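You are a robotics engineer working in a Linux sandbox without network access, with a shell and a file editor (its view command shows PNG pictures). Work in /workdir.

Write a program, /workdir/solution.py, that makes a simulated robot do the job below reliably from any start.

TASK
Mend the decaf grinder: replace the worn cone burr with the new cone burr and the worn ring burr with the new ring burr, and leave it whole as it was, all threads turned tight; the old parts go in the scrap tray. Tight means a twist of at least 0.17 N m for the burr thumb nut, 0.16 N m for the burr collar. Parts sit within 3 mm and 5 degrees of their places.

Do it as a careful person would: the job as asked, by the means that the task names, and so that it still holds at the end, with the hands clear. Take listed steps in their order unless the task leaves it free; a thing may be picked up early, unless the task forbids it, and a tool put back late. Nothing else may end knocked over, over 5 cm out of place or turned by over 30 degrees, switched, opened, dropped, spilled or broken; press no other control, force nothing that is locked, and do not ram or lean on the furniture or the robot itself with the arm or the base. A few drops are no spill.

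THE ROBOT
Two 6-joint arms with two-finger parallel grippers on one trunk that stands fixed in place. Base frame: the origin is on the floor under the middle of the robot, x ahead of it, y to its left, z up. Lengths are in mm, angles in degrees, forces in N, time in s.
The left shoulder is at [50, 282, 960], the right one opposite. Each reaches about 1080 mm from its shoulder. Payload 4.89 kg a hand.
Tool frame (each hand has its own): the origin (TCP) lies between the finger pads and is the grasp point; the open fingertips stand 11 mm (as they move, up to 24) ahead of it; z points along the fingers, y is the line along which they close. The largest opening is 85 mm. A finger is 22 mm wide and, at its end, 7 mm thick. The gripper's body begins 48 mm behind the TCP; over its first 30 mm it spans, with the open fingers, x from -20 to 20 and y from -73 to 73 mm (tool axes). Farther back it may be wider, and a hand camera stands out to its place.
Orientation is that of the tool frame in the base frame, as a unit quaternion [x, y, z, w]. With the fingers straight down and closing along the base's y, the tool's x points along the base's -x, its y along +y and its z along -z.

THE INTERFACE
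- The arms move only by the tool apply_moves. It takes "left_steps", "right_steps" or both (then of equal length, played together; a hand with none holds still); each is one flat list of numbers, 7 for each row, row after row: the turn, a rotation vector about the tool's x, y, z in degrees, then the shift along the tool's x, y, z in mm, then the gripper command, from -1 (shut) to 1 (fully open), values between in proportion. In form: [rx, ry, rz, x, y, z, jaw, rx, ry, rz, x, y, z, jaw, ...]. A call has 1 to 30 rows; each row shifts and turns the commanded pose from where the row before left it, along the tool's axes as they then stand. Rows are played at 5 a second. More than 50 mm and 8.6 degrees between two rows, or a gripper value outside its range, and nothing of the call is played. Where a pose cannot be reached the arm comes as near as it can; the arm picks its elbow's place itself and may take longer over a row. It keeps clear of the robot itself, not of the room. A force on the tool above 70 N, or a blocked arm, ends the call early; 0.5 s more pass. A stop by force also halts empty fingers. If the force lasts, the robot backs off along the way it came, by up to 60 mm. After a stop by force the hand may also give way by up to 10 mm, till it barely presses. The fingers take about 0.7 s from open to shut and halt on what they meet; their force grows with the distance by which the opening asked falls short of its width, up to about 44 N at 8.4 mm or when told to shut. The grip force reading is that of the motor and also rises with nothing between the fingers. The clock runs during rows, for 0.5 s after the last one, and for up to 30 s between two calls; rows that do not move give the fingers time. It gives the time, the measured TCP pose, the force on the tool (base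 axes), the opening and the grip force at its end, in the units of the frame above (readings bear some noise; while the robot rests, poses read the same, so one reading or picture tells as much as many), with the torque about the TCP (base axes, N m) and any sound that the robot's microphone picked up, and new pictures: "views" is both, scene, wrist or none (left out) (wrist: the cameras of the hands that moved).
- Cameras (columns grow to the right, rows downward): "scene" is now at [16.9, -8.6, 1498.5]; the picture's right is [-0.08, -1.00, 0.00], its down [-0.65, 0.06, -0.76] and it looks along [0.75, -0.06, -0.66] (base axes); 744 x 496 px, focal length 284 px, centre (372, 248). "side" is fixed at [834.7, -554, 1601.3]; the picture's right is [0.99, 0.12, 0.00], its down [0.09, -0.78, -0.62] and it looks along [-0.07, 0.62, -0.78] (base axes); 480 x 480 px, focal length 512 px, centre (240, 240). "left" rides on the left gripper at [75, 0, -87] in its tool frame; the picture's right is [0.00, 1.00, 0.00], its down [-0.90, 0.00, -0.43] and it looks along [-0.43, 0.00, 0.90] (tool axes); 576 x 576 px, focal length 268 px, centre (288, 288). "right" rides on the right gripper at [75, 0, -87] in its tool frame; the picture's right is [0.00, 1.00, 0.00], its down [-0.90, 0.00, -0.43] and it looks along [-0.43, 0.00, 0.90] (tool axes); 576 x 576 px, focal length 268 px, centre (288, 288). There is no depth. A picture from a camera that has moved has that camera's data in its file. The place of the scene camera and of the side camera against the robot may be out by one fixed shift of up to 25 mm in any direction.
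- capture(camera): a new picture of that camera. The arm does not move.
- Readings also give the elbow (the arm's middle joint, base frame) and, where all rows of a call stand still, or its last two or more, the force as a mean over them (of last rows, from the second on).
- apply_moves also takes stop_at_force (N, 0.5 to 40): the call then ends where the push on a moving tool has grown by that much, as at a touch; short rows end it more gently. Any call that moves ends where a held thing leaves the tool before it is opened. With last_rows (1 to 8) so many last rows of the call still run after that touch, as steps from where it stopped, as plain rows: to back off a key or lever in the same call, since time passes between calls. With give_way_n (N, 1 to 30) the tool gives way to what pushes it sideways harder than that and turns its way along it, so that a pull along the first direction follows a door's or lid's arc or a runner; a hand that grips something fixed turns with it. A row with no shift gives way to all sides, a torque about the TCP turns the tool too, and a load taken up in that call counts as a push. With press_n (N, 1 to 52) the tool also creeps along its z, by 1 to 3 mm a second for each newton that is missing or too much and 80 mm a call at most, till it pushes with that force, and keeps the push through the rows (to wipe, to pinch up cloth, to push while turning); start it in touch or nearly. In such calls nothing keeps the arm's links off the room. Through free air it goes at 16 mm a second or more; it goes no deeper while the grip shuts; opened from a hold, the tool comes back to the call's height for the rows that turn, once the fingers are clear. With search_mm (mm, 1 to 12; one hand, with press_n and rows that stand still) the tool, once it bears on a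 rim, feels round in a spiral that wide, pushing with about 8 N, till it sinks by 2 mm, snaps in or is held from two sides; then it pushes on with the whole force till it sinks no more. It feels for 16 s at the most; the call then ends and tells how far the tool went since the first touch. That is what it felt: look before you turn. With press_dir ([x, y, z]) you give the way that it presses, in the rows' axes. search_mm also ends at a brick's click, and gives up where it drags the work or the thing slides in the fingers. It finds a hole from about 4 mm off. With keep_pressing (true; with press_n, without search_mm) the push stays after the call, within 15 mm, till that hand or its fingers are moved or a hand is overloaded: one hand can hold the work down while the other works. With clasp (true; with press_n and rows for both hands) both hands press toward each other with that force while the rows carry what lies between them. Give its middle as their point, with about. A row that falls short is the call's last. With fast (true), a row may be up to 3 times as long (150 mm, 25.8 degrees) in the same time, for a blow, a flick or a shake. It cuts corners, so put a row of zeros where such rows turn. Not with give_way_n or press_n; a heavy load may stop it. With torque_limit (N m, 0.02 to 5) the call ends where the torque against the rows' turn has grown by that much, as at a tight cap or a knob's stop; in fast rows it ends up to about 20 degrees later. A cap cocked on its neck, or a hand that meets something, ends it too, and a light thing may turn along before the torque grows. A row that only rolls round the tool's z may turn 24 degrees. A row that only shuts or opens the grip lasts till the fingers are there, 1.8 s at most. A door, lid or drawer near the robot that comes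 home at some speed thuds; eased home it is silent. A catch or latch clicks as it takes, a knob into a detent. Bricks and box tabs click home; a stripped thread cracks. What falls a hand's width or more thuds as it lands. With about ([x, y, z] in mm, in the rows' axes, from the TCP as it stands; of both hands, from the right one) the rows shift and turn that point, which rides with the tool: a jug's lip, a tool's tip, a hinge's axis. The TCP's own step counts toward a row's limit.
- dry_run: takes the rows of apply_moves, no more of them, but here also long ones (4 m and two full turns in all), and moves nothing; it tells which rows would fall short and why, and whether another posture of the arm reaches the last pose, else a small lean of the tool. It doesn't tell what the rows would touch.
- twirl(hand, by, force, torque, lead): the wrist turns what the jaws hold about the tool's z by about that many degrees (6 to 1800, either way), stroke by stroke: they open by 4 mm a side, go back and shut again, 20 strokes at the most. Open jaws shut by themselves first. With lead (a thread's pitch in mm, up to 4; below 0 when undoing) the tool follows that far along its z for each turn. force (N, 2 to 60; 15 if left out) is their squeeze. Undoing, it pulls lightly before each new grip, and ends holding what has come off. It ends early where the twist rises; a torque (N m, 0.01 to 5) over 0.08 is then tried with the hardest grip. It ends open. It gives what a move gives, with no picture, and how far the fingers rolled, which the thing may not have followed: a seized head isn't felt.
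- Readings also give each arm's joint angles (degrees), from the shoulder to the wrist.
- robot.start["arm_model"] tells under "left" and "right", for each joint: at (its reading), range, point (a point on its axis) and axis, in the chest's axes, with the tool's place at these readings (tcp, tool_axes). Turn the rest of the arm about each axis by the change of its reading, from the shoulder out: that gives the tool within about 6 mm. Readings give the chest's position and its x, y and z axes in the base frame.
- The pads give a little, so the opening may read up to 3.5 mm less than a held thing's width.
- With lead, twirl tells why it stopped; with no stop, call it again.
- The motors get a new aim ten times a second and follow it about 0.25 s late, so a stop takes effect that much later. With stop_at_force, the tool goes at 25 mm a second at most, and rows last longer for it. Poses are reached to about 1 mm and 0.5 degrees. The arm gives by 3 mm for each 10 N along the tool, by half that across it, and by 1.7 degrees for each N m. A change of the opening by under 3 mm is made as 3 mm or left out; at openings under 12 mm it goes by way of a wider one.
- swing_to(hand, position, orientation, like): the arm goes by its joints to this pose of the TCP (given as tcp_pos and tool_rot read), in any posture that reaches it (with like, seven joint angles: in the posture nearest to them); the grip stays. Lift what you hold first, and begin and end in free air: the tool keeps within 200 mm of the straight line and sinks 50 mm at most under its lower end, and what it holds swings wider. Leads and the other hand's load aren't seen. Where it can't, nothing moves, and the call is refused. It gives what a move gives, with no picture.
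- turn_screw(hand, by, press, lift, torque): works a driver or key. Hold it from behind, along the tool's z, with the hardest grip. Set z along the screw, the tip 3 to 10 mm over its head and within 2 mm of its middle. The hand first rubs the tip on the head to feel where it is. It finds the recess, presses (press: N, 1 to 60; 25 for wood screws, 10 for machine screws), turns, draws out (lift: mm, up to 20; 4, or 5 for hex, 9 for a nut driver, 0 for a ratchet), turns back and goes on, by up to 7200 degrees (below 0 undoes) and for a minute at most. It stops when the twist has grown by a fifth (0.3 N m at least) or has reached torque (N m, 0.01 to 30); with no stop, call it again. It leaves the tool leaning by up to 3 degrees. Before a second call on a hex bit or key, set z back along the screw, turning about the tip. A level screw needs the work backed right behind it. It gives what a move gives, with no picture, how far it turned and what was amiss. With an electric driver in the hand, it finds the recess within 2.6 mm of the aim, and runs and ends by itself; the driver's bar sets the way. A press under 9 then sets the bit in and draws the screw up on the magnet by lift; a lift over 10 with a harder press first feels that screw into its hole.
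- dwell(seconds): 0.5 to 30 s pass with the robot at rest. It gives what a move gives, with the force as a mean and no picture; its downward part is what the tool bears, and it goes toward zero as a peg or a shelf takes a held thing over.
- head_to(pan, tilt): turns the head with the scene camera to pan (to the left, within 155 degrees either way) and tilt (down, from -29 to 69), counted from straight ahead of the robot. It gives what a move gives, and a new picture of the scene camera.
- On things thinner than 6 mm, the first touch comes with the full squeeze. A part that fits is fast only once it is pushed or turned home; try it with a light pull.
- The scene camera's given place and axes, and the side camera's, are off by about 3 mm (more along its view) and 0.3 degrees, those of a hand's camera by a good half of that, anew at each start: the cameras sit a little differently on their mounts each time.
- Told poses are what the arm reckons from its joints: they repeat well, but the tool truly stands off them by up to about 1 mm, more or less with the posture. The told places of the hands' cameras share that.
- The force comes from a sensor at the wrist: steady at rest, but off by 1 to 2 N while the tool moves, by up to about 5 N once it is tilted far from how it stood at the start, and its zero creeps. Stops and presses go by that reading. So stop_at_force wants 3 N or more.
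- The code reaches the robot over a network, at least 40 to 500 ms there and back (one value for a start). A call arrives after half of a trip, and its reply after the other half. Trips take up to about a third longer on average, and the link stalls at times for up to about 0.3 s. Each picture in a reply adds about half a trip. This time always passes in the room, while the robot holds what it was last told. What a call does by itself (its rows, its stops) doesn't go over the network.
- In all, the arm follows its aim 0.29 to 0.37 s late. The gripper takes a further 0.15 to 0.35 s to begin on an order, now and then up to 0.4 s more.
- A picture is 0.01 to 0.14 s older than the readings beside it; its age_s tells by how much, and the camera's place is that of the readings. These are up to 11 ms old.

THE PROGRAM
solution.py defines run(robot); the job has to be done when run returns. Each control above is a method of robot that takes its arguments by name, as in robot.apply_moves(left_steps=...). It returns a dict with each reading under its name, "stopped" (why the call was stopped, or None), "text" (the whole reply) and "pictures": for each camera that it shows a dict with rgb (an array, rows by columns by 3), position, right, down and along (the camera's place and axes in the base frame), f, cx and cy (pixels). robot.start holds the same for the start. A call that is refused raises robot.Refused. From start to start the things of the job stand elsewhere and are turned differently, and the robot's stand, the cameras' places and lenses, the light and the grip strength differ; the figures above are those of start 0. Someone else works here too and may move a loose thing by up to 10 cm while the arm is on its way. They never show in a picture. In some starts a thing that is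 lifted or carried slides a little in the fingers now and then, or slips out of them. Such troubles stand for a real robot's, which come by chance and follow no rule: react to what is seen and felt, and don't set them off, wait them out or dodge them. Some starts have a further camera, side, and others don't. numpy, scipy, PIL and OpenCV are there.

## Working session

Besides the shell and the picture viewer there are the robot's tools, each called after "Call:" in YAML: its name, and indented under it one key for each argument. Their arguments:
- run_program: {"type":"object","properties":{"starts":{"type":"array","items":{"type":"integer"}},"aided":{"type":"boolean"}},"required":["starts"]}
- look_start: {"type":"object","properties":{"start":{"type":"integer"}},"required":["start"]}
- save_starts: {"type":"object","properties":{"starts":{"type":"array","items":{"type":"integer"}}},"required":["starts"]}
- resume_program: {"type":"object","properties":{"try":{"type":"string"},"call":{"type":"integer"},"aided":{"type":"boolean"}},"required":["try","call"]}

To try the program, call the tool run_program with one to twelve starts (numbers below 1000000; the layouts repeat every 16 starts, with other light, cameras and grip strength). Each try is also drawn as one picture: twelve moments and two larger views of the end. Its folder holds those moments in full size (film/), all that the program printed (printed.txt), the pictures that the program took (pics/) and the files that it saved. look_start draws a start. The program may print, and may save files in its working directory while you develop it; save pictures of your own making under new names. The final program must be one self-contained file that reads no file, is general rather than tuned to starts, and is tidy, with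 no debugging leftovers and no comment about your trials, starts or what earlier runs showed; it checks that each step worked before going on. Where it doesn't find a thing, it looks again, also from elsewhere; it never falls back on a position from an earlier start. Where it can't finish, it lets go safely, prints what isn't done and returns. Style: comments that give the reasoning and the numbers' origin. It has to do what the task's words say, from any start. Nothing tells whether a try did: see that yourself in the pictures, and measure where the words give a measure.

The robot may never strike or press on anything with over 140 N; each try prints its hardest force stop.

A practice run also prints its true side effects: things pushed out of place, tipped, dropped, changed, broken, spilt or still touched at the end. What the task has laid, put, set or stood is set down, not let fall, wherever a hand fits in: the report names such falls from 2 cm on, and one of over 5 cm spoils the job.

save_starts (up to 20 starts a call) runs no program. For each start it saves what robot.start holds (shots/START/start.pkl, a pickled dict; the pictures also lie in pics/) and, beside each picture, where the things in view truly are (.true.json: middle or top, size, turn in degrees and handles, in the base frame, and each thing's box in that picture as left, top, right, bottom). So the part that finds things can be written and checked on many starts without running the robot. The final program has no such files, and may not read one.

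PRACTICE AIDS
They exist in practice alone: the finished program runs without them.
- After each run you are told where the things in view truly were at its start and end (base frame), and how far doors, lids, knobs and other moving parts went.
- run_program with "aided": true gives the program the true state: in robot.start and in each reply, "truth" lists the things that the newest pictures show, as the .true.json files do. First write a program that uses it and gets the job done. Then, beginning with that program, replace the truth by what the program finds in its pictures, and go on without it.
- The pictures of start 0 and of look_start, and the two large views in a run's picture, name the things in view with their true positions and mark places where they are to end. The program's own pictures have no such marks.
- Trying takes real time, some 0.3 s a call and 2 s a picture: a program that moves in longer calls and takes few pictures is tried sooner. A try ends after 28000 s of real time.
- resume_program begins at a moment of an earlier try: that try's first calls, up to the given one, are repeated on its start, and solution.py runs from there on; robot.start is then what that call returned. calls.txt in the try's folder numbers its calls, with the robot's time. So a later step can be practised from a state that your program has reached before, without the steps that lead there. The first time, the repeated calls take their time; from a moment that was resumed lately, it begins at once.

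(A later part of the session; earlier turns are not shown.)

View /tmp/m.png

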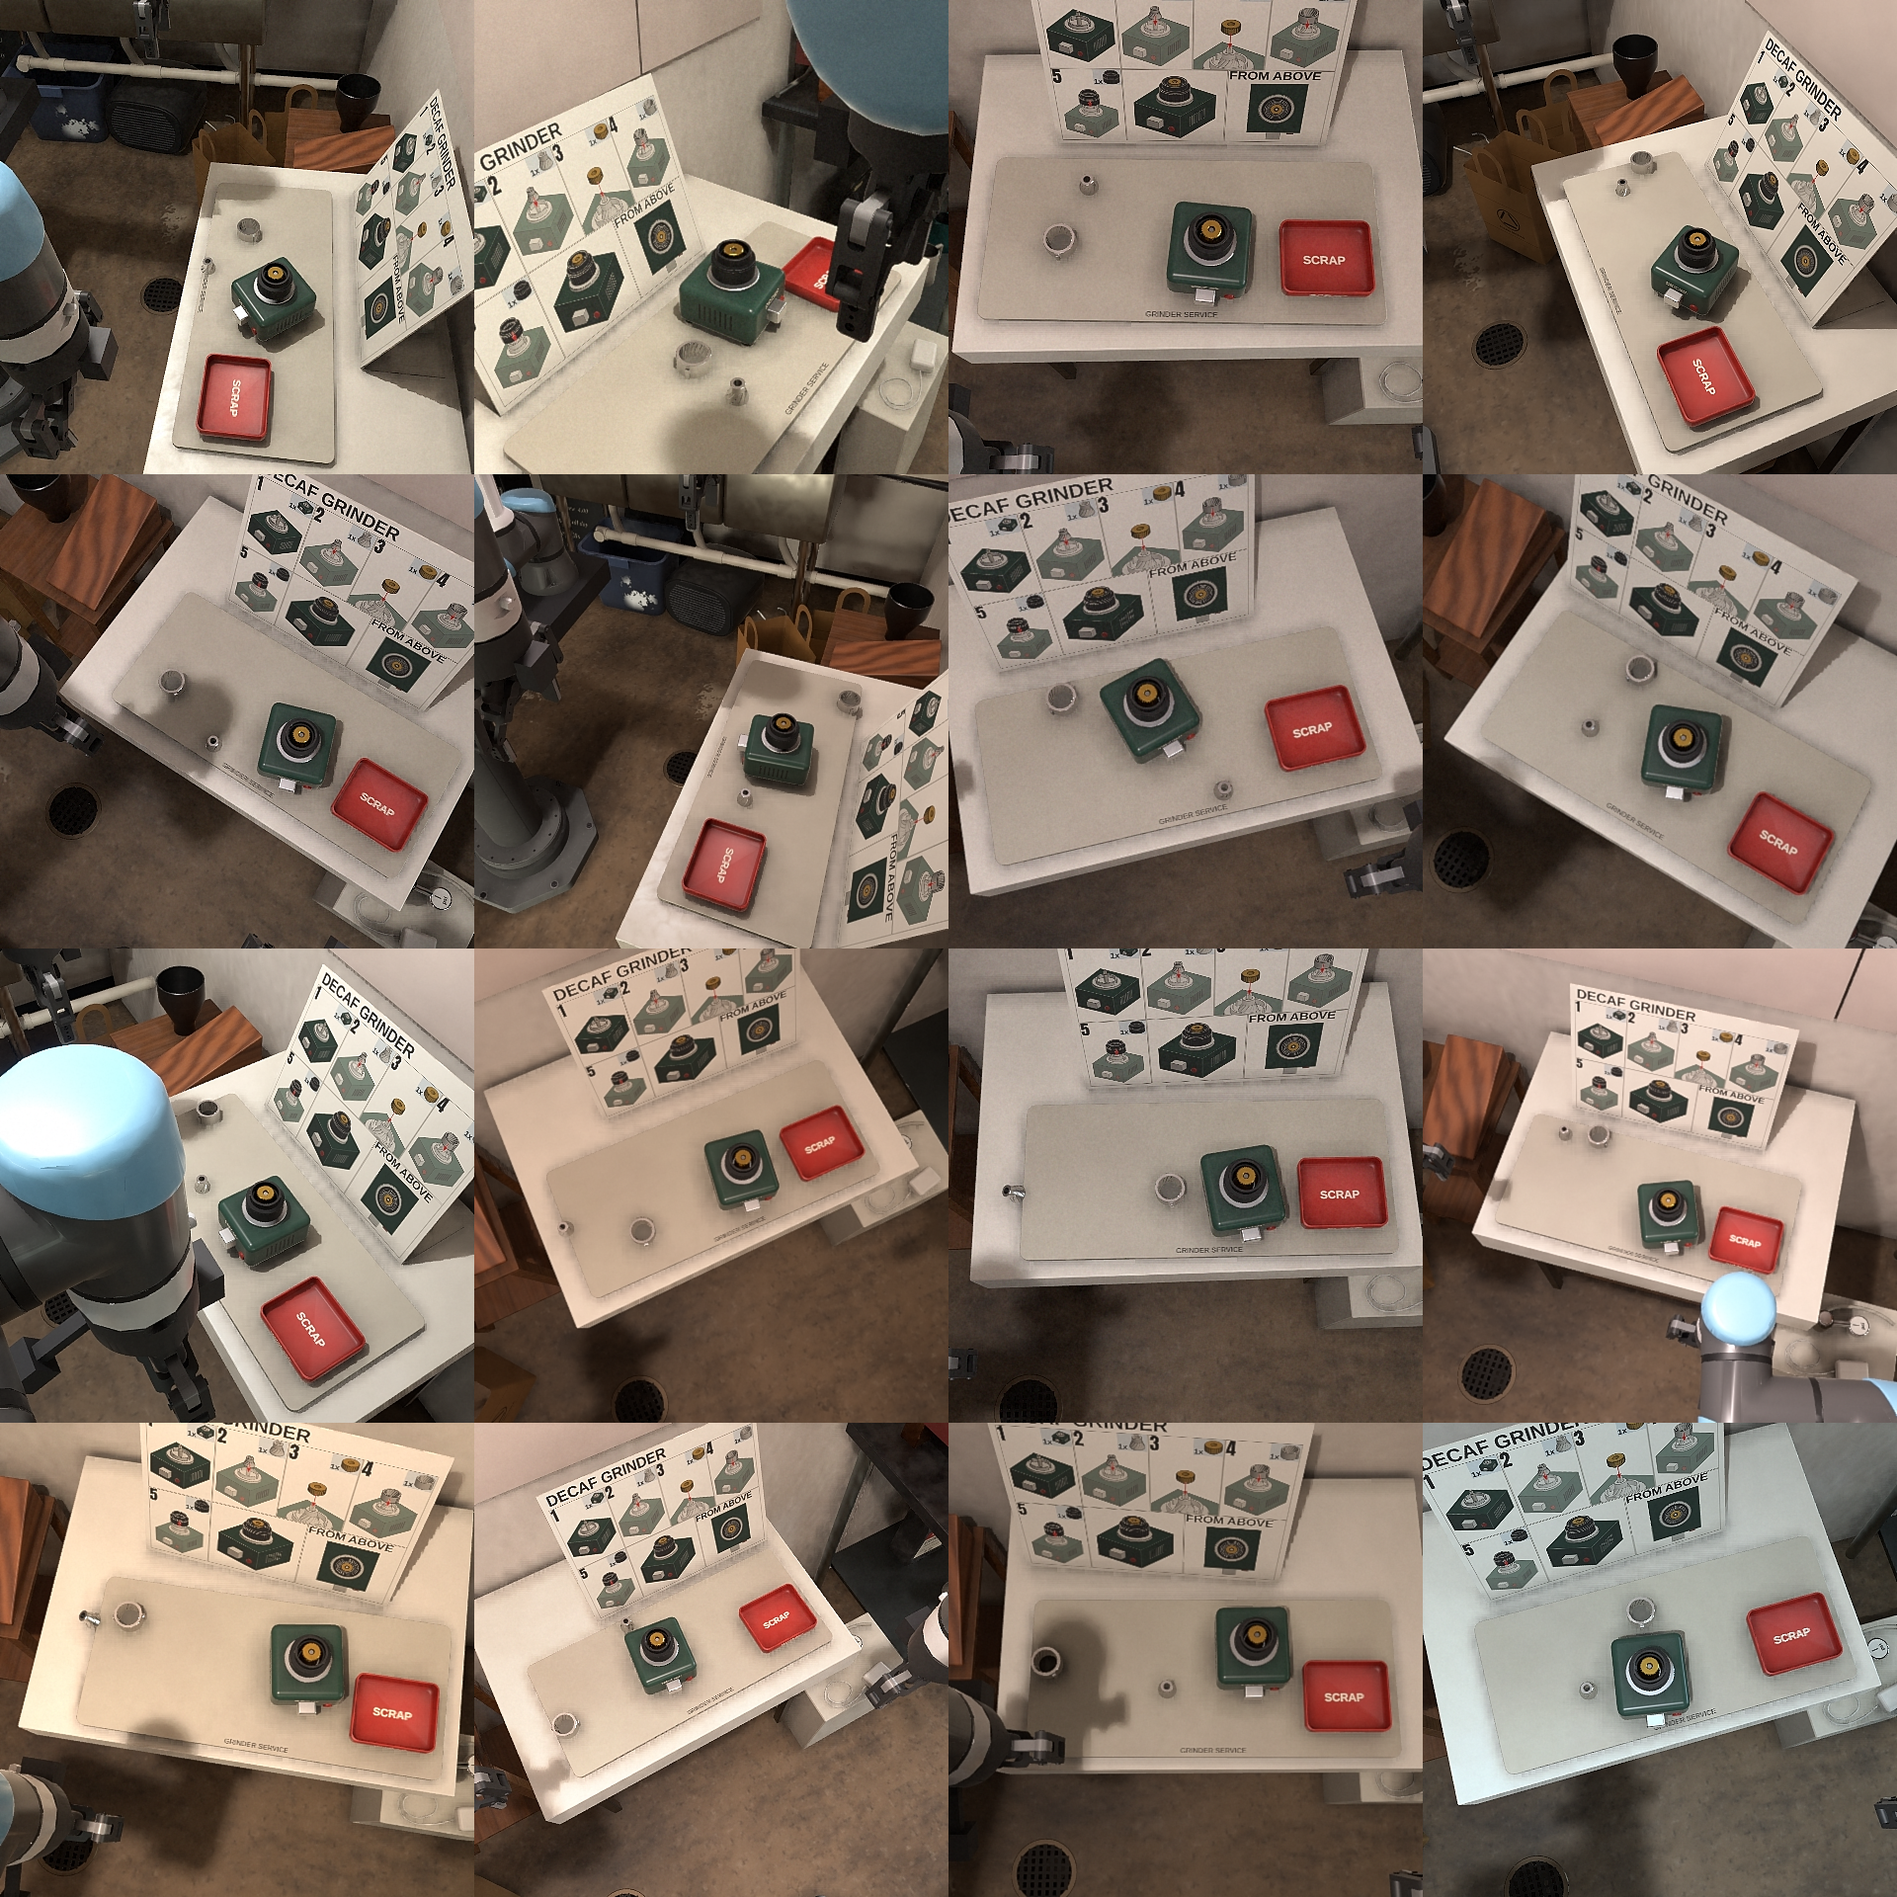

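```bash
cd /workdir; mkdir -p dev; cat > dev/base.py <<'E'
import numpy as np, cv2, pickle, time
from scipy.spatial.transform import Rotation as Rot

def down(yaw=0.0, lean=0.0):
    """tool pointing down, turned by yaw about base z; lean turns about the tool's y"""
    return (Rot.from_euler('z', yaw, degrees=True) * Rot.from_quat([0, 1, 0, 0]) * Rot.from_euler('y', lean, degrees=True)).as_matrix()

class Bot:
    def __init__(s, robot):
        s.r = robot; s.last = robot.start; s.n = 0
        s.jaw = {h: min(1.0, s.last[h + '_grip_width'] / 42.5 - 1) for h in ('left', 'right')}
        s.shots = []
    def pos(s, h): return np.array(s.last[h + '_tcp_pos'], float)
    def rot(s, h): return Rot.from_quat(s.last[h + '_tool_rot']).as_matrix()
    def call(s, name, **k):
        s.last = getattr(s.r, name)(**k); return s.last
    def brief(s, h, tag=''):
        L = s.last
        e = (Rot.from_matrix(s.rot(h)) * Rot.from_quat([0, 1, 0, 0]).inv()).as_euler('ZYX', degrees=True).round(1)
        print(tag, 't', L['time'], h, L[h + '_tcp_pos'], e, 'F', L[h + '_ft_force'], 'T', L[h + '_torque'], 'w', L[h + '_grip_width'], 'g', L[h + '_grasp_force'], 'stop', L['stopped'])
    def extra(s):
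        print('   >>', ' | '.join(l for l in s.last['text'].split('\n') if not l.startswith(('left_', 'right_', 'chest', 'head', 'time'))))
    def rows(s, h, p, R, step=40, astep=8, jaw=None):
        p0, R0 = s.pos(h), s.rot(h)
        if jaw is not None: s.jaw[h] = jaw
        rv = Rot.from_matrix(R0.T @ R).as_rotvec()
        n = max(1, int(np.ceil(np.linalg.norm(p - p0) / step)), int(np.ceil(np.degrees(np.linalg.norm(rv)) / astep)))
        out = []; Rc = R0
        for i in range(n):
            out.append(list(np.degrees(rv / n)) + list(Rc.T @ (p - p0) / n) + [s.jaw[h]])
            Rc = Rc @ Rot.from_rotvec(rv / n).as_matrix()
        return out
    def play(s, h, rows, **k):
        for i in range(0, len(rows), 30):
            s.call('apply_moves', **{h + '_steps': [float(v) for r in rows[i:i + 30] for v in r]}, **k)
            if s.last['stopped']: break
        return s.last
    def go(s, h, p, R=None, step=40, jaw=None, fix=True, **k):
        p = np.array(p, float); R = s.rot(h) if R is None else R
        s.play(h, s.rows(h, p, R, step, jaw=jaw), **k)
        if fix and not s.last['stopped']:
            if np.linalg.norm(s.pos(h) - p) > 0.5: s.play(h, s.rows(h, p, R), **k)
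    def grip(s, h, w):
        s.jaw[h] = max(-1, min(1, w / 42.5 - 1))
        s.play(h, [[0, 0, 0, 0, 0, 0, s.jaw[h]]])
    def snap(s, h, tag):
        r = s.r.capture(camera=h)
        p = dict(r['pictures'][h]); p['tag'] = tag; p['truth'] = r.get('truth')
        if h in ('left', 'right'): p['tcp'] = s.pos(h); p['R'] = s.rot(h)
        pickle.dump(p, open(f'{tag}.pkl', 'wb'))
        return p
    def look(s, h, target, dist, yaw=0, lean=0):
        R = down(yaw, lean)
        cam = np.array(target) - dist * (R @ np.array([-0.431, 0, 0.902]))
        s.go(h, cam - R @ np.array([75, 0, -87.]), R)
E
cat > dev/e1.py <<'E'
def run(robot):
    b = Bot(robot)
    import os; print(os.getcwd(), os.listdir('.'))
    print(robot.start.get('truth'))
    h='right'
    G=np.array([845,-63,880.])
    b.go(h,[800,-63,1100],down(0)); b.brief(h); b.extra()
    b.look(h,[1040,-20,930],260,0,-35); b.brief(h); b.snap(h,'board')
    b.look(h,[1050,-100,990],200,0,-35); b.brief(h); b.snap(h,'board2')
    b.look(h,[1050,70,990],200,0,-35); b.brief(h); b.snap(h,'board3')
    b.go(h,[845,-63,1000],down(0)); b.brief(h); b.snap(h,'g1')
    b.go(h,[845,-63,925],down(0)); b.brief(h); b.snap(h,'g2')
    b.go(h,[920,-63,925],down(0)); b.brief(h); b.snap(h,'g3')
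    b.go(h,[783,110,950],down(0)); b.brief(h)
    b.go(h,[783,110,830],down(0)); b.brief(h); b.snap(h,'r1')
    b.go(h,[858,110,815],down(0)); b.brief(h); b.snap(h,'r2')
    b.go(h,[714,13,930],down(0)); b.brief(h)
    b.go(h,[714,13,830],down(0)); b.brief(h); b.snap(h,'c1')
    b.go(h,[714,13,930],down(0)); b.brief(h)
E
cat dev/base.py dev/e1.py > solution.py
```

```text
(no output)
```

Call:
run_program:
  starts: [0]
  aided: true

```text
start 0: the program ran to its end; ended at 32 s after 34 calls; force stops 0; side effects: none; picture: runs/002_start0/film.png
truly, at the start (base frame, mm): grinder motor unit middle [838.0, -68.0, 829.0], turned -52.0 degrees; new cone burr middle [714.0, 13.0, 785.0], turned -160.0 degrees; new ring burr middle [783.0, 110.0, 784.0], turned 129.0 degrees; burr thumb nut middle [845.0, -63.0, 881.0], turned -52.0 degrees; burr collar middle [845.0, -63.0, 869.0], turned -52.0 degrees; worn ring burr middle [845.0, -63.0, 860.0], turned -52.0 degrees; burr scrap top [797.0, -240.0, 776.0], turned -89.0 degrees; scrap tray middle [797.0, -240.0, 784.0], turned -89.0 degrees
truly, at the end (base frame, mm): grinder motor unit middle [838.0, -68.0, 829.0], turned -52.0 degrees; new cone burr middle [714.0, 13.0, 785.0], turned -160.0 degrees; new ring burr middle [783.0, 110.0, 784.0], turned 129.0 degrees; burr thumb nut middle [845.0, -63.0, 881.0], turned -52.0 degrees; burr collar middle [845.0, -63.0, 869.0], turned -52.0 degrees; worn ring burr middle [845.0, -63.0, 860.0], turned -52.0 degrees; burr scrap top [797.0, -240.0, 776.0], turned -89.0 degrees; grinder service board middle [830.0, -35.0, 766.0], turned -89.0 degrees; scrap tray middle [797.0, -240.0, 784.0], turned -89.0 degrees; burr change leaflet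 middle [1076.0, 51.0, 903.0], turned -90.0 degrees
re': [714.0, 13.0, 785.0], 'size': [29.0, 28.0, 26.0], 'yaw': -160.0, 'tilt': 0, 'foot_top_z': [772.0, 798.0]}, {'name': 'new ring burr', 'centre': [783.0, 110.0, 784.0], 'size': [52.0, 46.0, 24.0], 'yaw': 129.0, 'tilt': 0, 'foot_top_z': [772.0, 796.0]}, {'name': 'burr thumb nut', 'centre': [845.0, -63.0, 881.0], 'size': [25.0, 25.0, 15.0], 'yaw': -52.0, 'tilt': 0, 'foot_top_z': [874.0, 889.0]}, {'name': 'burr collar', 'centre': [845.0, -63.0, 869.0], 'size': [60.0, 60.0, 38.0], 'yaw': -52.0, 'tilt': 0, 'foot_top_z': [850.0, 888.0]}, {'name': 'worn ring burr', 'centre': [845.0, -63.0, 860.0], 'size': [52.0, 46.0, 24.0], 'yaw': -52.0, 'tilt': 0, 'foot_top_z': [848.0, 872.0]}, {'name': 'burr scrap', 'top': [797.0, -240.0, 776.0], 'size': [124.0, 104.0], 'yaw': -89.0}, {'name': 'scrap tray', 'centre': [797.0, -240.0, 784.0], 'size': [130.0, 110.0, 25.0], 'yaw': -89.0, 'tilt': 0, 'foot_top_z': [772.0, 797.0]}]
 t 3.5 right [799.9, -62.9, 1100.1] [ 0.   0.  -0.1] F [0.3, -0.8, 1.5] T [0.12, 0.02, 0.0] w 85.1 g 0.2 stop None
   >> right joints allow a turn about the tool's z of: [150.0, -190.0]
 t 6.2 right [926.1, -19.7, 1029.9] [  0.2 -35.2  -0.2] F [2.3, -0.5, 1.1] T [0.06, 0.38, 0.04] w 85.1 g 0.1 stop None
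 t 8.7 right [987.2, -99.4, 1060.8] [  0.3 -35.   -0.1] F [1.3, -0.3, 0.9] T [0.04, 0.24, 0.02] w 85.1 g 0.1 stop None
 t 10.8 right [985.1, -35.6, 1059.5] [  0.2 -35.4   0. ] F [1.3, -1.1, 1.5] T [0.13, 0.28, 0.1] w 85.1 g 0.0 stop None
 t 13.6 right [845.4, -63.7, 999.6] [ 0.2  0.2 -0.1] F [0.6, 0.1, 1.2] T [0.0, 0.09, 0.01] w 85.1 g 0.1 stop None
 t 15.8 right [844.5, -63.0, 925.1] [-0.2  0.2 -0.1] F [-0.3, -0.3, 1.0] T [0.05, -0.04, 0.01] w 85.1 g 0.1 stop None
 t 18.0 right [891.2, -64.3, 924.1] [-0.3 -0.6  0.5] F [0.2, 0.0, 1.1] T [-0.01, 0.02, -0.01] w 85.1 g 0.1 stop None
 t 21.0 right [781.2, 108.8, 949.3] [ 0.2 -0.3 -0.1] F [0.6, -0.5, 0.3] T [0.07, 0.08, 0.0] w 85.1 g 0.0 stop None
 t 23.2 right [783.3, 109.7, 829.6] [-0.3 -0.  -0.2] F [0.5, -0.4, 0.9] T [0.06, 0.05, 0.0] w 85.1 g 0.1 stop None
 t 25.3 right [814.7, 109.1, 822.8] [-0.3 -0.2  0.3] F [0.2, -0.3, 0.5] T [0.02, 0.02, 0.0] w 85.1 g 0.0 stop None
 t 28.3 right [714.7, 13.3, 930.5] [0.  0.2 0. ] F [0.1, -0.3, 0.2] T [0.03, 0.01, -0.01] w 85.1 g 0.0 stop None
 t 30.6 right [713.8, 13.8, 829.1] [ 0.   0.  -0.1] F [0.3, 0.3, 1.1] T [-0.05, 0.04, 0.0] w 85.1 g 0.0 stop None
 t 32.0 right [714.1, 12.7, 930.2] [ 0.   0.  -0.1] F [0.8, 0.3, 0.5] T [-0.04, 0.09, -0.02] w 85.1 g 0.1 stop None
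```

```bash
cd /workdir; ls runs/002_start0 runs/002_start0/*/ | head -80; head -c 600 runs/002_start0/printed.txt; echo; head -5 runs/002_start0/calls.txt | cut -c1-300; cat > dev/view.py <<'E'
import sys,pickle,cv2,numpy as np
# usage: view.py out scale cols file[:x0,y0,x1,y1] ...
out,sc,cols=sys.argv[1],float(sys.argv[2]),int(sys.argv[3])
ims=[]
for a in sys.argv[4:]:
    f,_,c=a.partition(':')
    im=pickle.load(open(f,'rb'))['rgb'][...,::-1] if f.endswith('.pkl') else cv2.imread(f)
    if c:
        x0,y0,x1,y1=map(int,c.split(',')); im=im[y0:y1,x0:x1]
    ims.append(cv2.resize(im,None,fx=sc,fy=sc,interpolation=cv2.INTER_CUBIC if sc>1 else cv2.INTER_AREA))
H=max(i.shape[0] for i in ims);W=max(i.shape[1] for i in ims)
ims=[cv2.copyMakeBorder(i,0,H-i.shape[0],0,W-i.shape[1],cv2.BORDER_CONSTANT) for i in ims]
while len(ims)%cols: ims.append(ims[0]*0)
cv2.imwrite(out,np.vstack([np.hstack(ims[i:i+cols]) for i in range(0,len(ims),cols)]))
E
R=runs/002_start0; python3 dev/view.py /tmp/a.png 2 1 $R/board2.pkl:0,0,576,460
```

```text
runs/002_start0:
board.pkl
board2.pkl
board3.pkl
c1.pkl
calls.txt
film
film.png
g1.pkl
g2.pkl
g3.pkl
pics
printed.txt
r1.pkl
r2.pkl
solution.py

runs/002_start0/film/:
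00_0s.png
01_5s.png
02_5s.png
03_11s.png
04_11s.png
05_17s.png
06_17s.png
07_22s.png
08_22s.png
09_27s.png
10_27s.png
11_32s.png

runs/002_start0/pics/:
000_left.json
000_left.png
000_right.json
000_right.png
000_scene.json
000_scene.png
000_side.json
000_side.png
006_right.json
006_right.png
009_right.json
009_right.png
013_right.json
013_right.png
016_right.json
016_right.png
019_right.json
019_right.png
023_right.json
023_right.png
029_right.json
029_right.png
032_right.json
032_right.png
038_right.json
038_right.png
/workdir/runs/002_start0 ['.link', 'solution.py', 'printed.txt', 'pics']
[{'name': 'grinder motor unit', 'centre': [838.0, -68.0, 829.0], 'size': [110.0, 138.0, 114.0], 'yaw': -52.0, 'tilt': 0, 'foot_top_z': [772.0, 886.0]}, {'name': 'new cone burr', 'centre': [714.0, 13.0, 785.0], 'size': [29.0, 28.0, 26.0], 'yaw': -160.0, 'tilt': 0, 'foot_top_z': [772.0, 798.0]}, {'name': 'new ring burr', 'centre': [783.0, 110.0, 784.0], 'size': [52.0, 46.0, 24.0], 'yaw': 129.0, 'tilt': 0, 'foot_top_z': [772.0, 796.0]}, {'name': 'burr thumb nut', 'centre': [845.0, -63.0, 881.0], 'size': [25.0, 25.0, 15.0], '
1 2.6 s apply_moves
2 3.5 s apply_moves
3 5.3 s apply_moves
4 6.2 s apply_moves
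5 6.2 s capture
```

View /tmp/a.png

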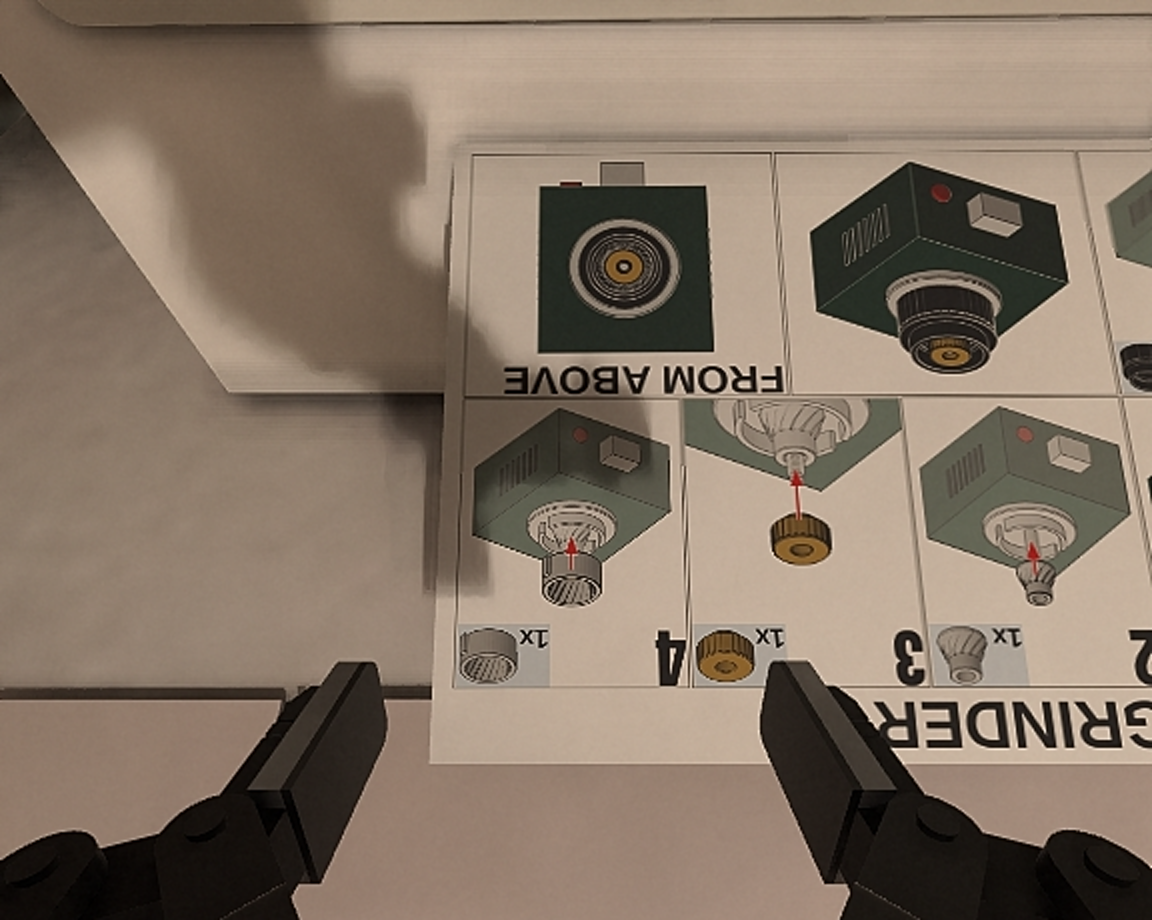

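```bash
cd /workdir; R=runs/002_start0; python3 dev/view.py /tmp/a.png 2 2 $R/g2.pkl:138,120,438,420 $R/g3.pkl:138,20,438,320 $R/r1.pkl:138,130,438,430  $R/c1.pkl:138,130,438,430;  python3 dev/view.py /tmp/b.png 3 1 $R/board3.pkl:200,60,576,360
```

```text
(no output)
```

View /tmp/a.png

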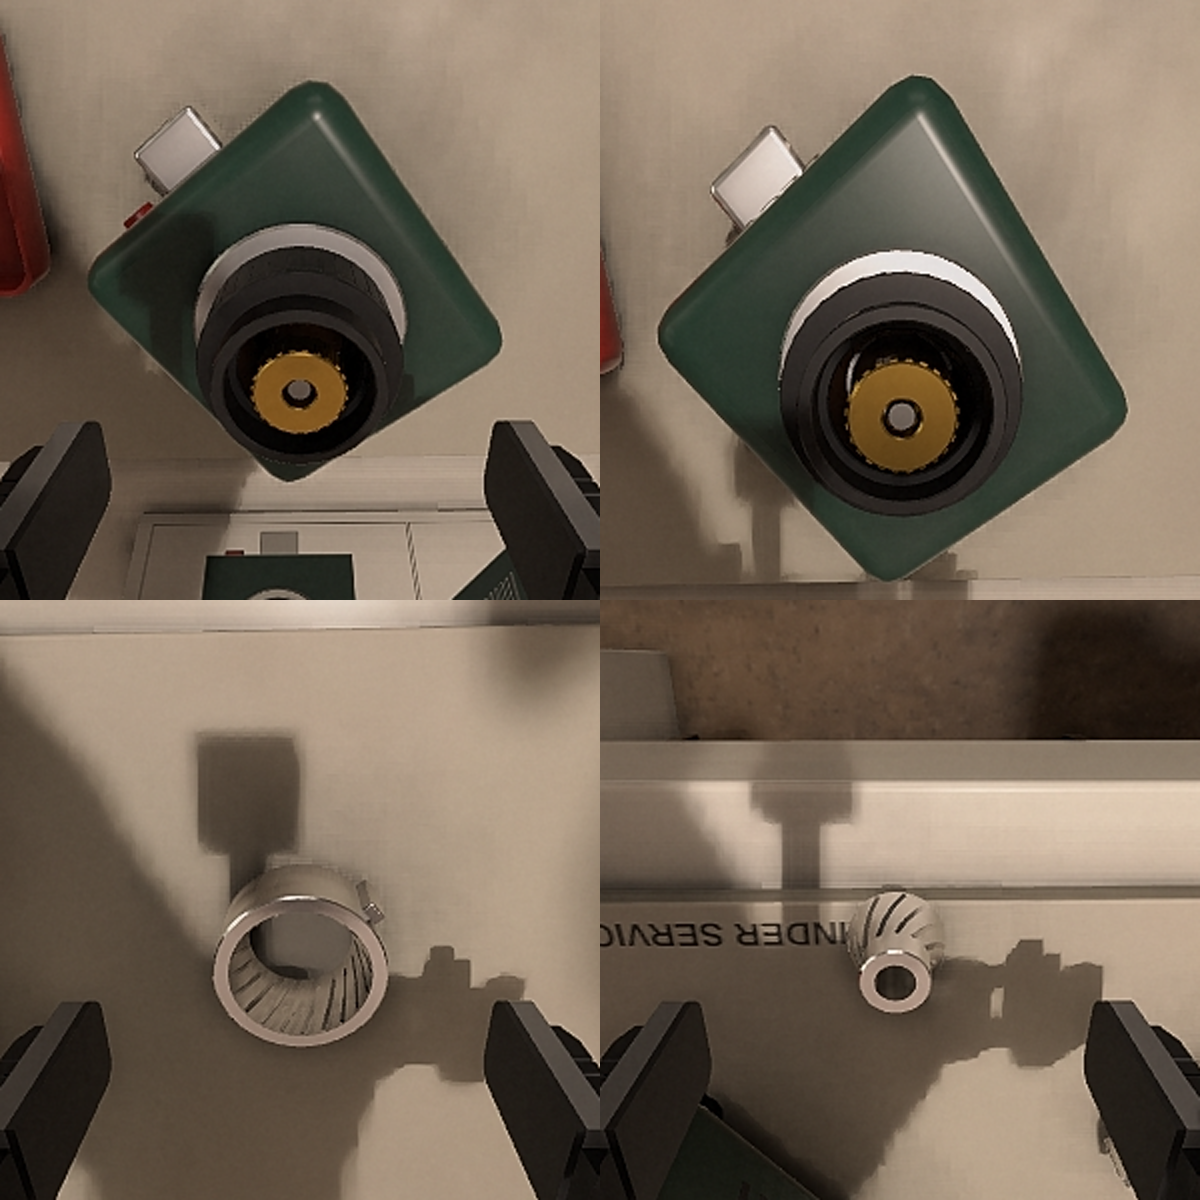

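View /tmp/b.png

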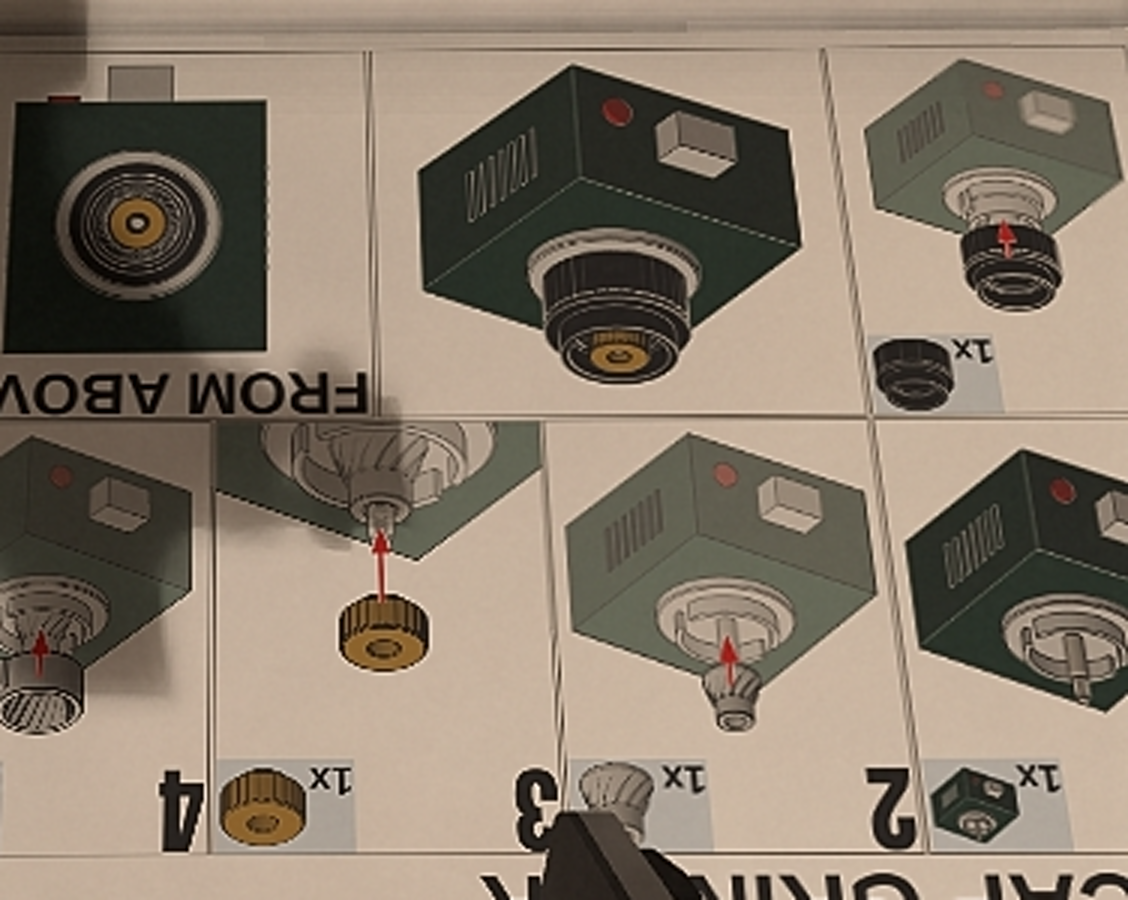

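```bash
cd /workdir; cat >> dev/base.py <<'E'
    def truth(s, *names, cam='side'):
        r = s.r.capture(camera=cam)
        for t in r.get('truth') or []:
            if any(n in t['name'] for n in names): print('      true', t['name'], t.get('centre'), t['yaw'], t.get('tilt'), t.get('foot_top_z'))
E
cat > dev/e2.py <<'E'
def run(robot):
    b = Bot(robot)
    h='right'
    b.go(h,[845,-63,950],down(0)); b.brief(h); b.extra()
    b.go(h,[845,-63,878],down(0),step=20); b.brief(h)
    for i in range(4):
        b.call('twirl',hand=h,by=-360,force=25,lead=-2); b.brief(h,'twirl'); b.extra()
        b.truth('collar','motor')
        if b.last['right_grip_width']<61: break
E
cat dev/base.py dev/e2.py > solution.py
```

```text
(no output)
```

Call:
run_program:
  starts: [0]
  aided: true

```text
start 0: the program ran to its end; ended at 140 s after 12 calls; force stops 0; side effects: burr collar is still touched; picture: runs/003_start0/film.png
truly, at the start (base frame, mm): grinder motor unit middle [838.0, -68.0, 829.0], turned -52.0 degrees; new cone burr middle [714.0, 13.0, 785.0], turned -160.0 degrees; new ring burr middle [783.0, 110.0, 784.0], turned 129.0 degrees; burr thumb nut middle [845.0, -63.0, 881.0], turned -52.0 degrees; burr collar middle [845.0, -63.0, 869.0], turned -52.0 degrees; worn ring burr middle [845.0, -63.0, 860.0], turned -52.0 degrees; burr scrap top [797.0, -240.0, 776.0], turned -89.0 degrees; scrap tray middle [797.0, -240.0, 784.0], turned -89.0 degrees
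truly, at the end (base frame, mm): grinder motor unit middle [838.0, -68.0, 829.0], turned -52.0 degrees; new cone burr middle [714.0, 13.0, 785.0], turned -160.0 degrees; new ring burr middle [783.0, 110.0, 784.0], turned 129.0 degrees; burr thumb nut middle [845.0, -63.0, 881.0], turned -52.0 degrees; burr collar middle [845.0, -63.0, 880.0], turned 115.0 degrees; worn ring burr middle [845.0, -63.0, 860.0], turned -52.0 degrees; burr scrap top [797.0, -240.0, 776.0], turned -89.0 degrees; grinder service board middle [830.0, -35.0, 766.0], turned -89.0 degrees; scrap tray middle [797.0, -240.0, 784.0], turned -89.0 degrees; burr change leaflet middle [1076.0, 51.0, 903.0], turned -90.0 degrees
 t 3.7 right [844.6, -63.4, 949.6] [0.  0.  0.5] F [0.2, -0.4, 1.2] T [0.06, 0.02, 0.0] w 85.1 g 0.1 stop None
   >> right joints allow a turn about the tool's z of: [160.0, -190.0]
 t 6.2 right [844.7, -62.5, 878.3] [ 0.   0.  -0.1] F [1.1, 0.3, 0.9] T [-0.03, 0.15, 0.01] w 85.1 g 0.0 stop None
twirl t 46.4 right [844.9, -62.4, 879.4] [-0.5 -0.  -0.9] F [0.0, 0.0, 0.8] T [-0.01, 0.0, -0.01] w 73.3 g 0.0 stop None
   >> fingers rolled: -360.0 | strokes: 4
      true grinder motor unit [838.0, -68.0, 829.0] -52.0 0 [772.0, 886.0]
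      true burr collar [845.0, -63.0, 871.0] -53.0 0 [852.0, 890.0]
twirl t 88.2 right [844.9, -62.3, 882.1] [-0.3  0.1 -0.7] F [1.2, 0.0, 1.1] T [0.0, 0.17, -0.01] w 73.9 g 0.0 stop None
   >> fingers rolled: -360.0 | strokes: 4
      true grinder motor unit [838.0, -68.0, 829.0] -52.0 0 [772.0, 886.0]
      true burr collar [845.0, -63.0, 873.0] -55.0 0 [854.0, 892.0]
twirl t 130.0 right [844.8, -62.4, 884.0] [-0.   0.1 -0.7] F [0.6, 0.0, 1.2] T [-0.01, 0.06, -0.01] w 73.3 g 0.0 stop None
   >> fingers rolled: -360.0 | strokes: 4
      true grinder motor unit [838.0, -68.0, 829.0] -52.0 0 [772.0, 886.0]
      true burr collar [845.0, -63.0, 875.0] -55.0 0 [856.0, 894.0]
twirl t 139.8 right [845.0, -62.3, 889.5] [1.698e+02 1.000e-01 8.000e-01] F [1.2, 0.1, 0.6] T [-0.02, 0.16, -0.02] w 59.1 g 43.3 stop it has come off its thread and is still held
   >> fingers rolled: -170.0 | strokes: 2 | stopped: it has come off its thread and is still held
      true grinder motor unit [838.0, -68.0, 829.0] -52.0 0 [772.0, 886.0]
      true burr collar [845.0, -63.0, 880.0] 115.0 1 [860.0, 900.0]
```

```bash
cd /workdir; cat runs/003_start0/calls.txt; cat > dev/e3.py <<'E'
def run(robot):
    b = Bot(robot)
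    h='right'; b.jaw[h]=-1
    b.brief(h); b.extra()
    p=b.pos(h); b.go(h,p+[0,0,45],step=10); b.brief(h); b.truth('collar','worn')
    b.go(h,[760,60,935],down(20)); b.brief(h); b.snap(h,'collar_held')
    b.go(h,[735,185,935],down(20)); b.go(h,[735,185,820]); b.brief(h)
    b.go(h,[735,185,790],step=3,stop_at_force=4,fix=False); b.brief(h); b.extra(); b.truth('collar')
    b.grip(h,85); b.go(h,[735,185,950]); b.truth('collar')
    b.go(h,[845,-63,950],down(0))
    b.go(h,[845,-63,925],down(0)); b.snap(h,'g1')
    b.go(h,[845,-63,925],down(90)); b.snap(h,'g2')
    b.go(h,[845,-63,925],down(38)); b.snap(h,'g3')
    b.look(h,[845,-63,860],150,38,-25); b.brief(h); b.snap(h,'g4')
    b.go(h,[845,-63,925],down(38))
    b.go(h,[845,-63,885],down(38)); b.snap(h,'g5')
E
cat dev/base.py dev/e3.py > solution.py
```

```text
1 2.8 s apply_moves
2 3.7 s apply_moves
3 5.2 s apply_moves
4 6.2 s apply_moves
5 46.4 s twirl
6 46.4 s capture
7 88.2 s twirl
8 88.2 s capture
9 130.0 s twirl
10 130.0 s capture
11 139.8 s twirl
12 139.8 s capture
```

Call:
resume_program:
  try: "003_start0"
  call: 11
  aided: true

```text
start 0: the program ran to its end; ended at 176 s after 32 calls; force stops 0; side effects: none; picture: runs/004_start0/film.png
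truly, at the start (base frame, mm): grinder motor unit middle [838.0, -68.0, 829.0], turned -52.0 degrees; new cone burr middle [714.0, 13.0, 785.0], turned -160.0 degrees; new ring burr middle [783.0, 110.0, 784.0], turned 129.0 degrees; burr thumb nut middle [845.0, -63.0, 881.0], turned -52.0 degrees; burr collar middle [845.0, -63.0, 869.0], turned -52.0 degrees; worn ring burr middle [845.0, -63.0, 860.0], turned -52.0 degrees; burr scrap top [797.0, -240.0, 776.0], turned -89.0 degrees; scrap tray middle [797.0, -240.0, 784.0], turned -89.0 degrees
truly, at the end (base frame, mm): grinder motor unit middle [838.0, -68.0, 829.0], turned -52.0 degrees; new cone burr middle [714.0, 13.0, 785.0], turned -160.0 degrees; new ring burr middle [783.0, 110.0, 784.0], turned 129.0 degrees; burr thumb nut middle [845.0, -63.0, 881.0], turned -52.0 degrees; burr collar middle [735.0, 185.0, 791.0], turned -35.0 degrees; worn cone burr middle [845.0, -63.0, 861.0], turned -52.0 degrees; worn ring burr middle [845.0, -63.0, 860.0], turned -52.0 degrees; burr scrap top [797.0, -240.0, 776.0], turned -89.0 degrees; grinder service board middle [830.0, -35.0, 766.0], turned -89.0 degrees; scrap tray middle [797.0, -240.0, 784.0], turned -89.0 degrees; burr change leaflet middle [1076.0, 51.0, 903.0], turned -90.0 degrees
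 t 139.8 right [845.0, -62.5, 889.7] [1.698e+02 1.000e-01 8.000e-01] F [1.2, 0.1, 0.6] T [-0.02, 0.16, -0.02] w 59.1 g 43.5 stop it has come off its thread and is still held
   >> fingers rolled: -170.0 | strokes: 2 | stopped: it has come off its thread and is still held
 t 142.4 right [845.2, -62.4, 934.7] [1.698e+02 1.000e-01 8.000e-01] F [1.2, 0.3, 0.9] T [-0.04, 0.15, -0.02] w 59.1 g 43.5 stop None
      true burr collar [845.0, -63.0, 926.0] 115.0 1 [906.0, 946.0]
      true worn cone burr [845.0, -63.0, 861.0] -52.0 0 [848.0, 874.0]
      true worn ring burr [845.0, -63.0, 860.0] -52.0 0 [848.0, 872.0]
 t 148.0 right [759.6, 59.9, 934.5] [19.8 -0.3 -0.1] F [0.4, 0.2, 0.5] T [-0.03, 0.04, -0.01] w 59.1 g 43.1 stop None
 t 152.8 right [734.6, 184.8, 819.4] [19.8 -0.6  0.2] F [-0.2, -0.1, 0.8] T [0.01, -0.03, 0.0] w 59.1 g 43.1 stop None
 t 155.3 right [734.8, 184.5, 800.7] [19.8 -0.6  0.2] F [0.8, -0.5, 1.7] T [0.07, 0.07, 0.02] w 59.1 g 43.1 stop stopped in row 9 (right hand): the force on the tool changed by as much as was asked; the commanded pose now lies on the row's line, as far along as the tool got
   >> right joints allow a turn about the tool's z of: [160.0, -180.0] | stopped in row 9 (right hand): the force on the tool changed by as much as was asked; the commanded pose now lies on the row's line, as far along as the tool got
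      true burr collar [735.0, 185.0, 792.0] -35.0 1 [772.0, 811.0]
      true burr collar [735.0, 185.0, 791.0] -35.0 0 [772.0, 810.0]
 t 173.4 right [836.1, -70.1, 907.7] [ 38.  -25.2   0.1] F [0.4, -1.1, 0.9] T [0.13, 0.08, 0.05] w 85.1 g 0.0 stop None
```

```bash
cd /workdir; R=runs/004_start0; ls $R; python3 dev/view.py /tmp/a.png 3 2 $R/g1.pkl:188,190,388,390 $R/g2.pkl:188,190,388,390 $R/g4.pkl:188,190,388,390  $R/g5.pkl:188,240,388,440
```

```text
calls.txt
collar_held.pkl
film
film.png
g1.pkl
g2.pkl
g3.pkl
g4.pkl
g5.pkl
pics
printed.txt
solution.py
```

View /tmp/a.png

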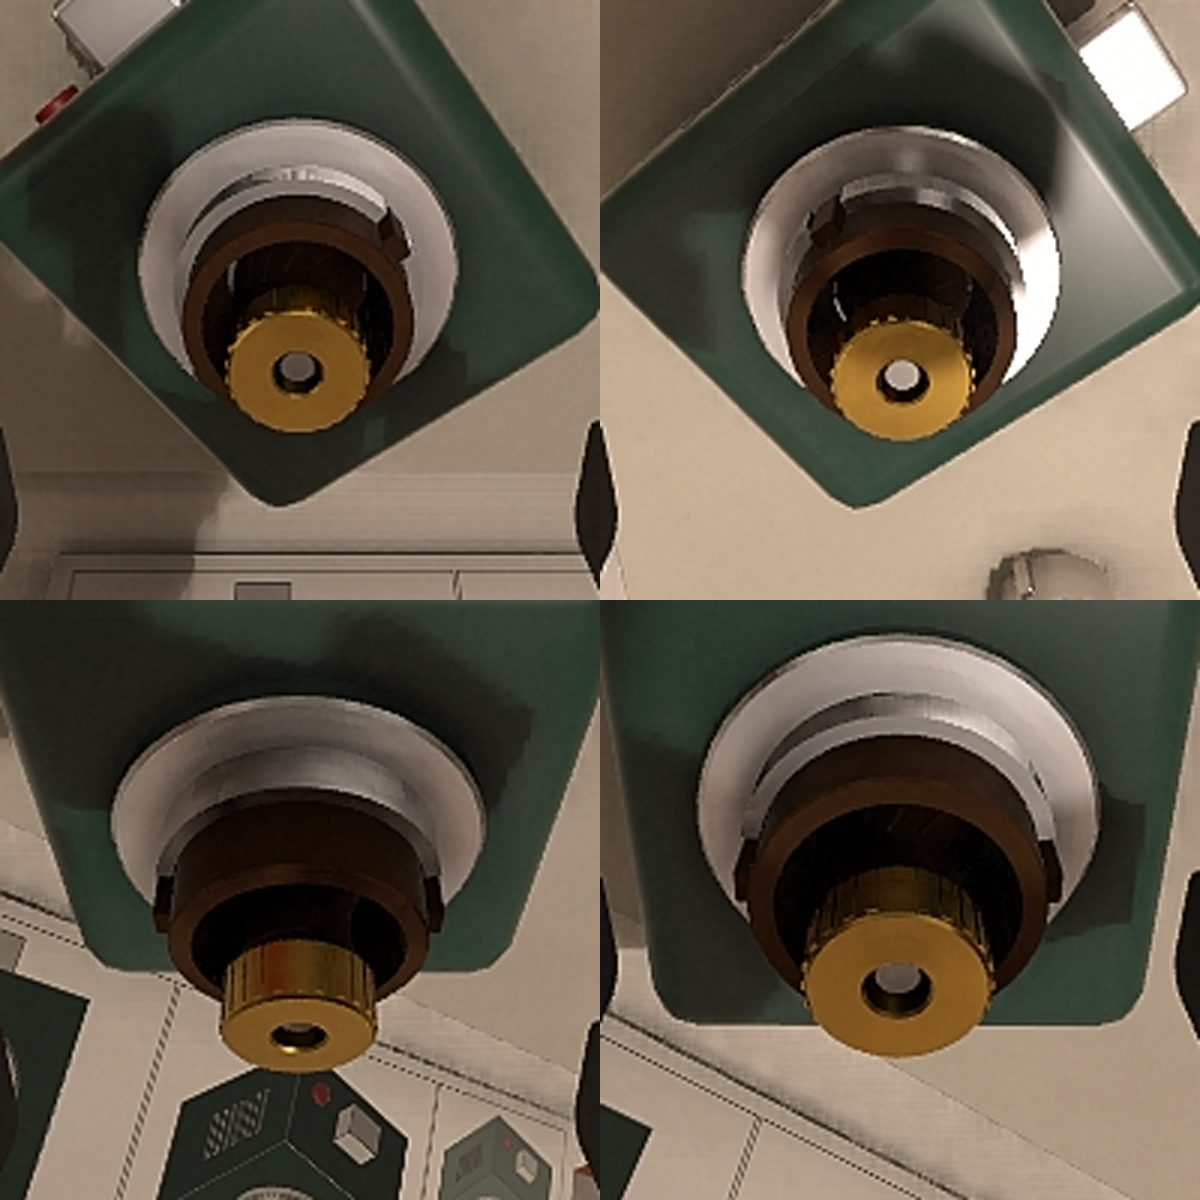

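```bash
cd /workdir; tail -3 runs/004_start0/calls.txt; cat > dev/e4.py <<'E'
def run(robot):
    b = Bot(robot)
    h='right'
    b.go(h,[845,-63,925],down(-52))
    b.grip(h,62)
    b.go(h,[845,-63,883],down(-52),step=10); b.brief(h)
    b.grip(h,38); b.brief(h,'grip'); b.snap(h,'ring_grip')
    for i in range(4):
        b.play(h,[[0,0,0,0,0,-3,b.jaw[h]]]); b.brief(h,'lift')
    b.truth('worn ring','motor')
    b.go(h,[845,-63,945],step=10); b.brief(h); b.truth('worn ring')
    b.go(h,[797,-265,945],down(0)); b.go(h,[797,-265,830]); b.snap(h,'ring_tray')
    b.go(h,[797,-265,795],step=3,stop_at_force=4,fix=False); b.brief(h); b.truth('worn ring')
    b.grip(h,60); b.go(h,[797,-265,940]); b.truth('worn ring')
    b.go(h,[845,-63,930],down(38)); b.snap(h,'n1')
    b.look(h,[845,-63,860],150,38,-25); b.brief(h); b.snap(h,'n2')
    b.go(h,[845,-63,930],down(38)); b.grip(h,45)
    b.go(h,[845,-63,900],down(38)); b.snap(h,'n3')
    for i in range(8):
        b.call('twirl',hand=h,by=-360,force=25,lead=-1.25); b.brief(h,'twirl'); b.extra()
        b.truth('nut','worn cone')
        if b.last['stopped']: break
E
cat dev/base.py dev/e4.py > solution.py
```

```text
41 175.0 s apply_moves
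42 175.9 s apply_moves
43 176.0 s capture
```

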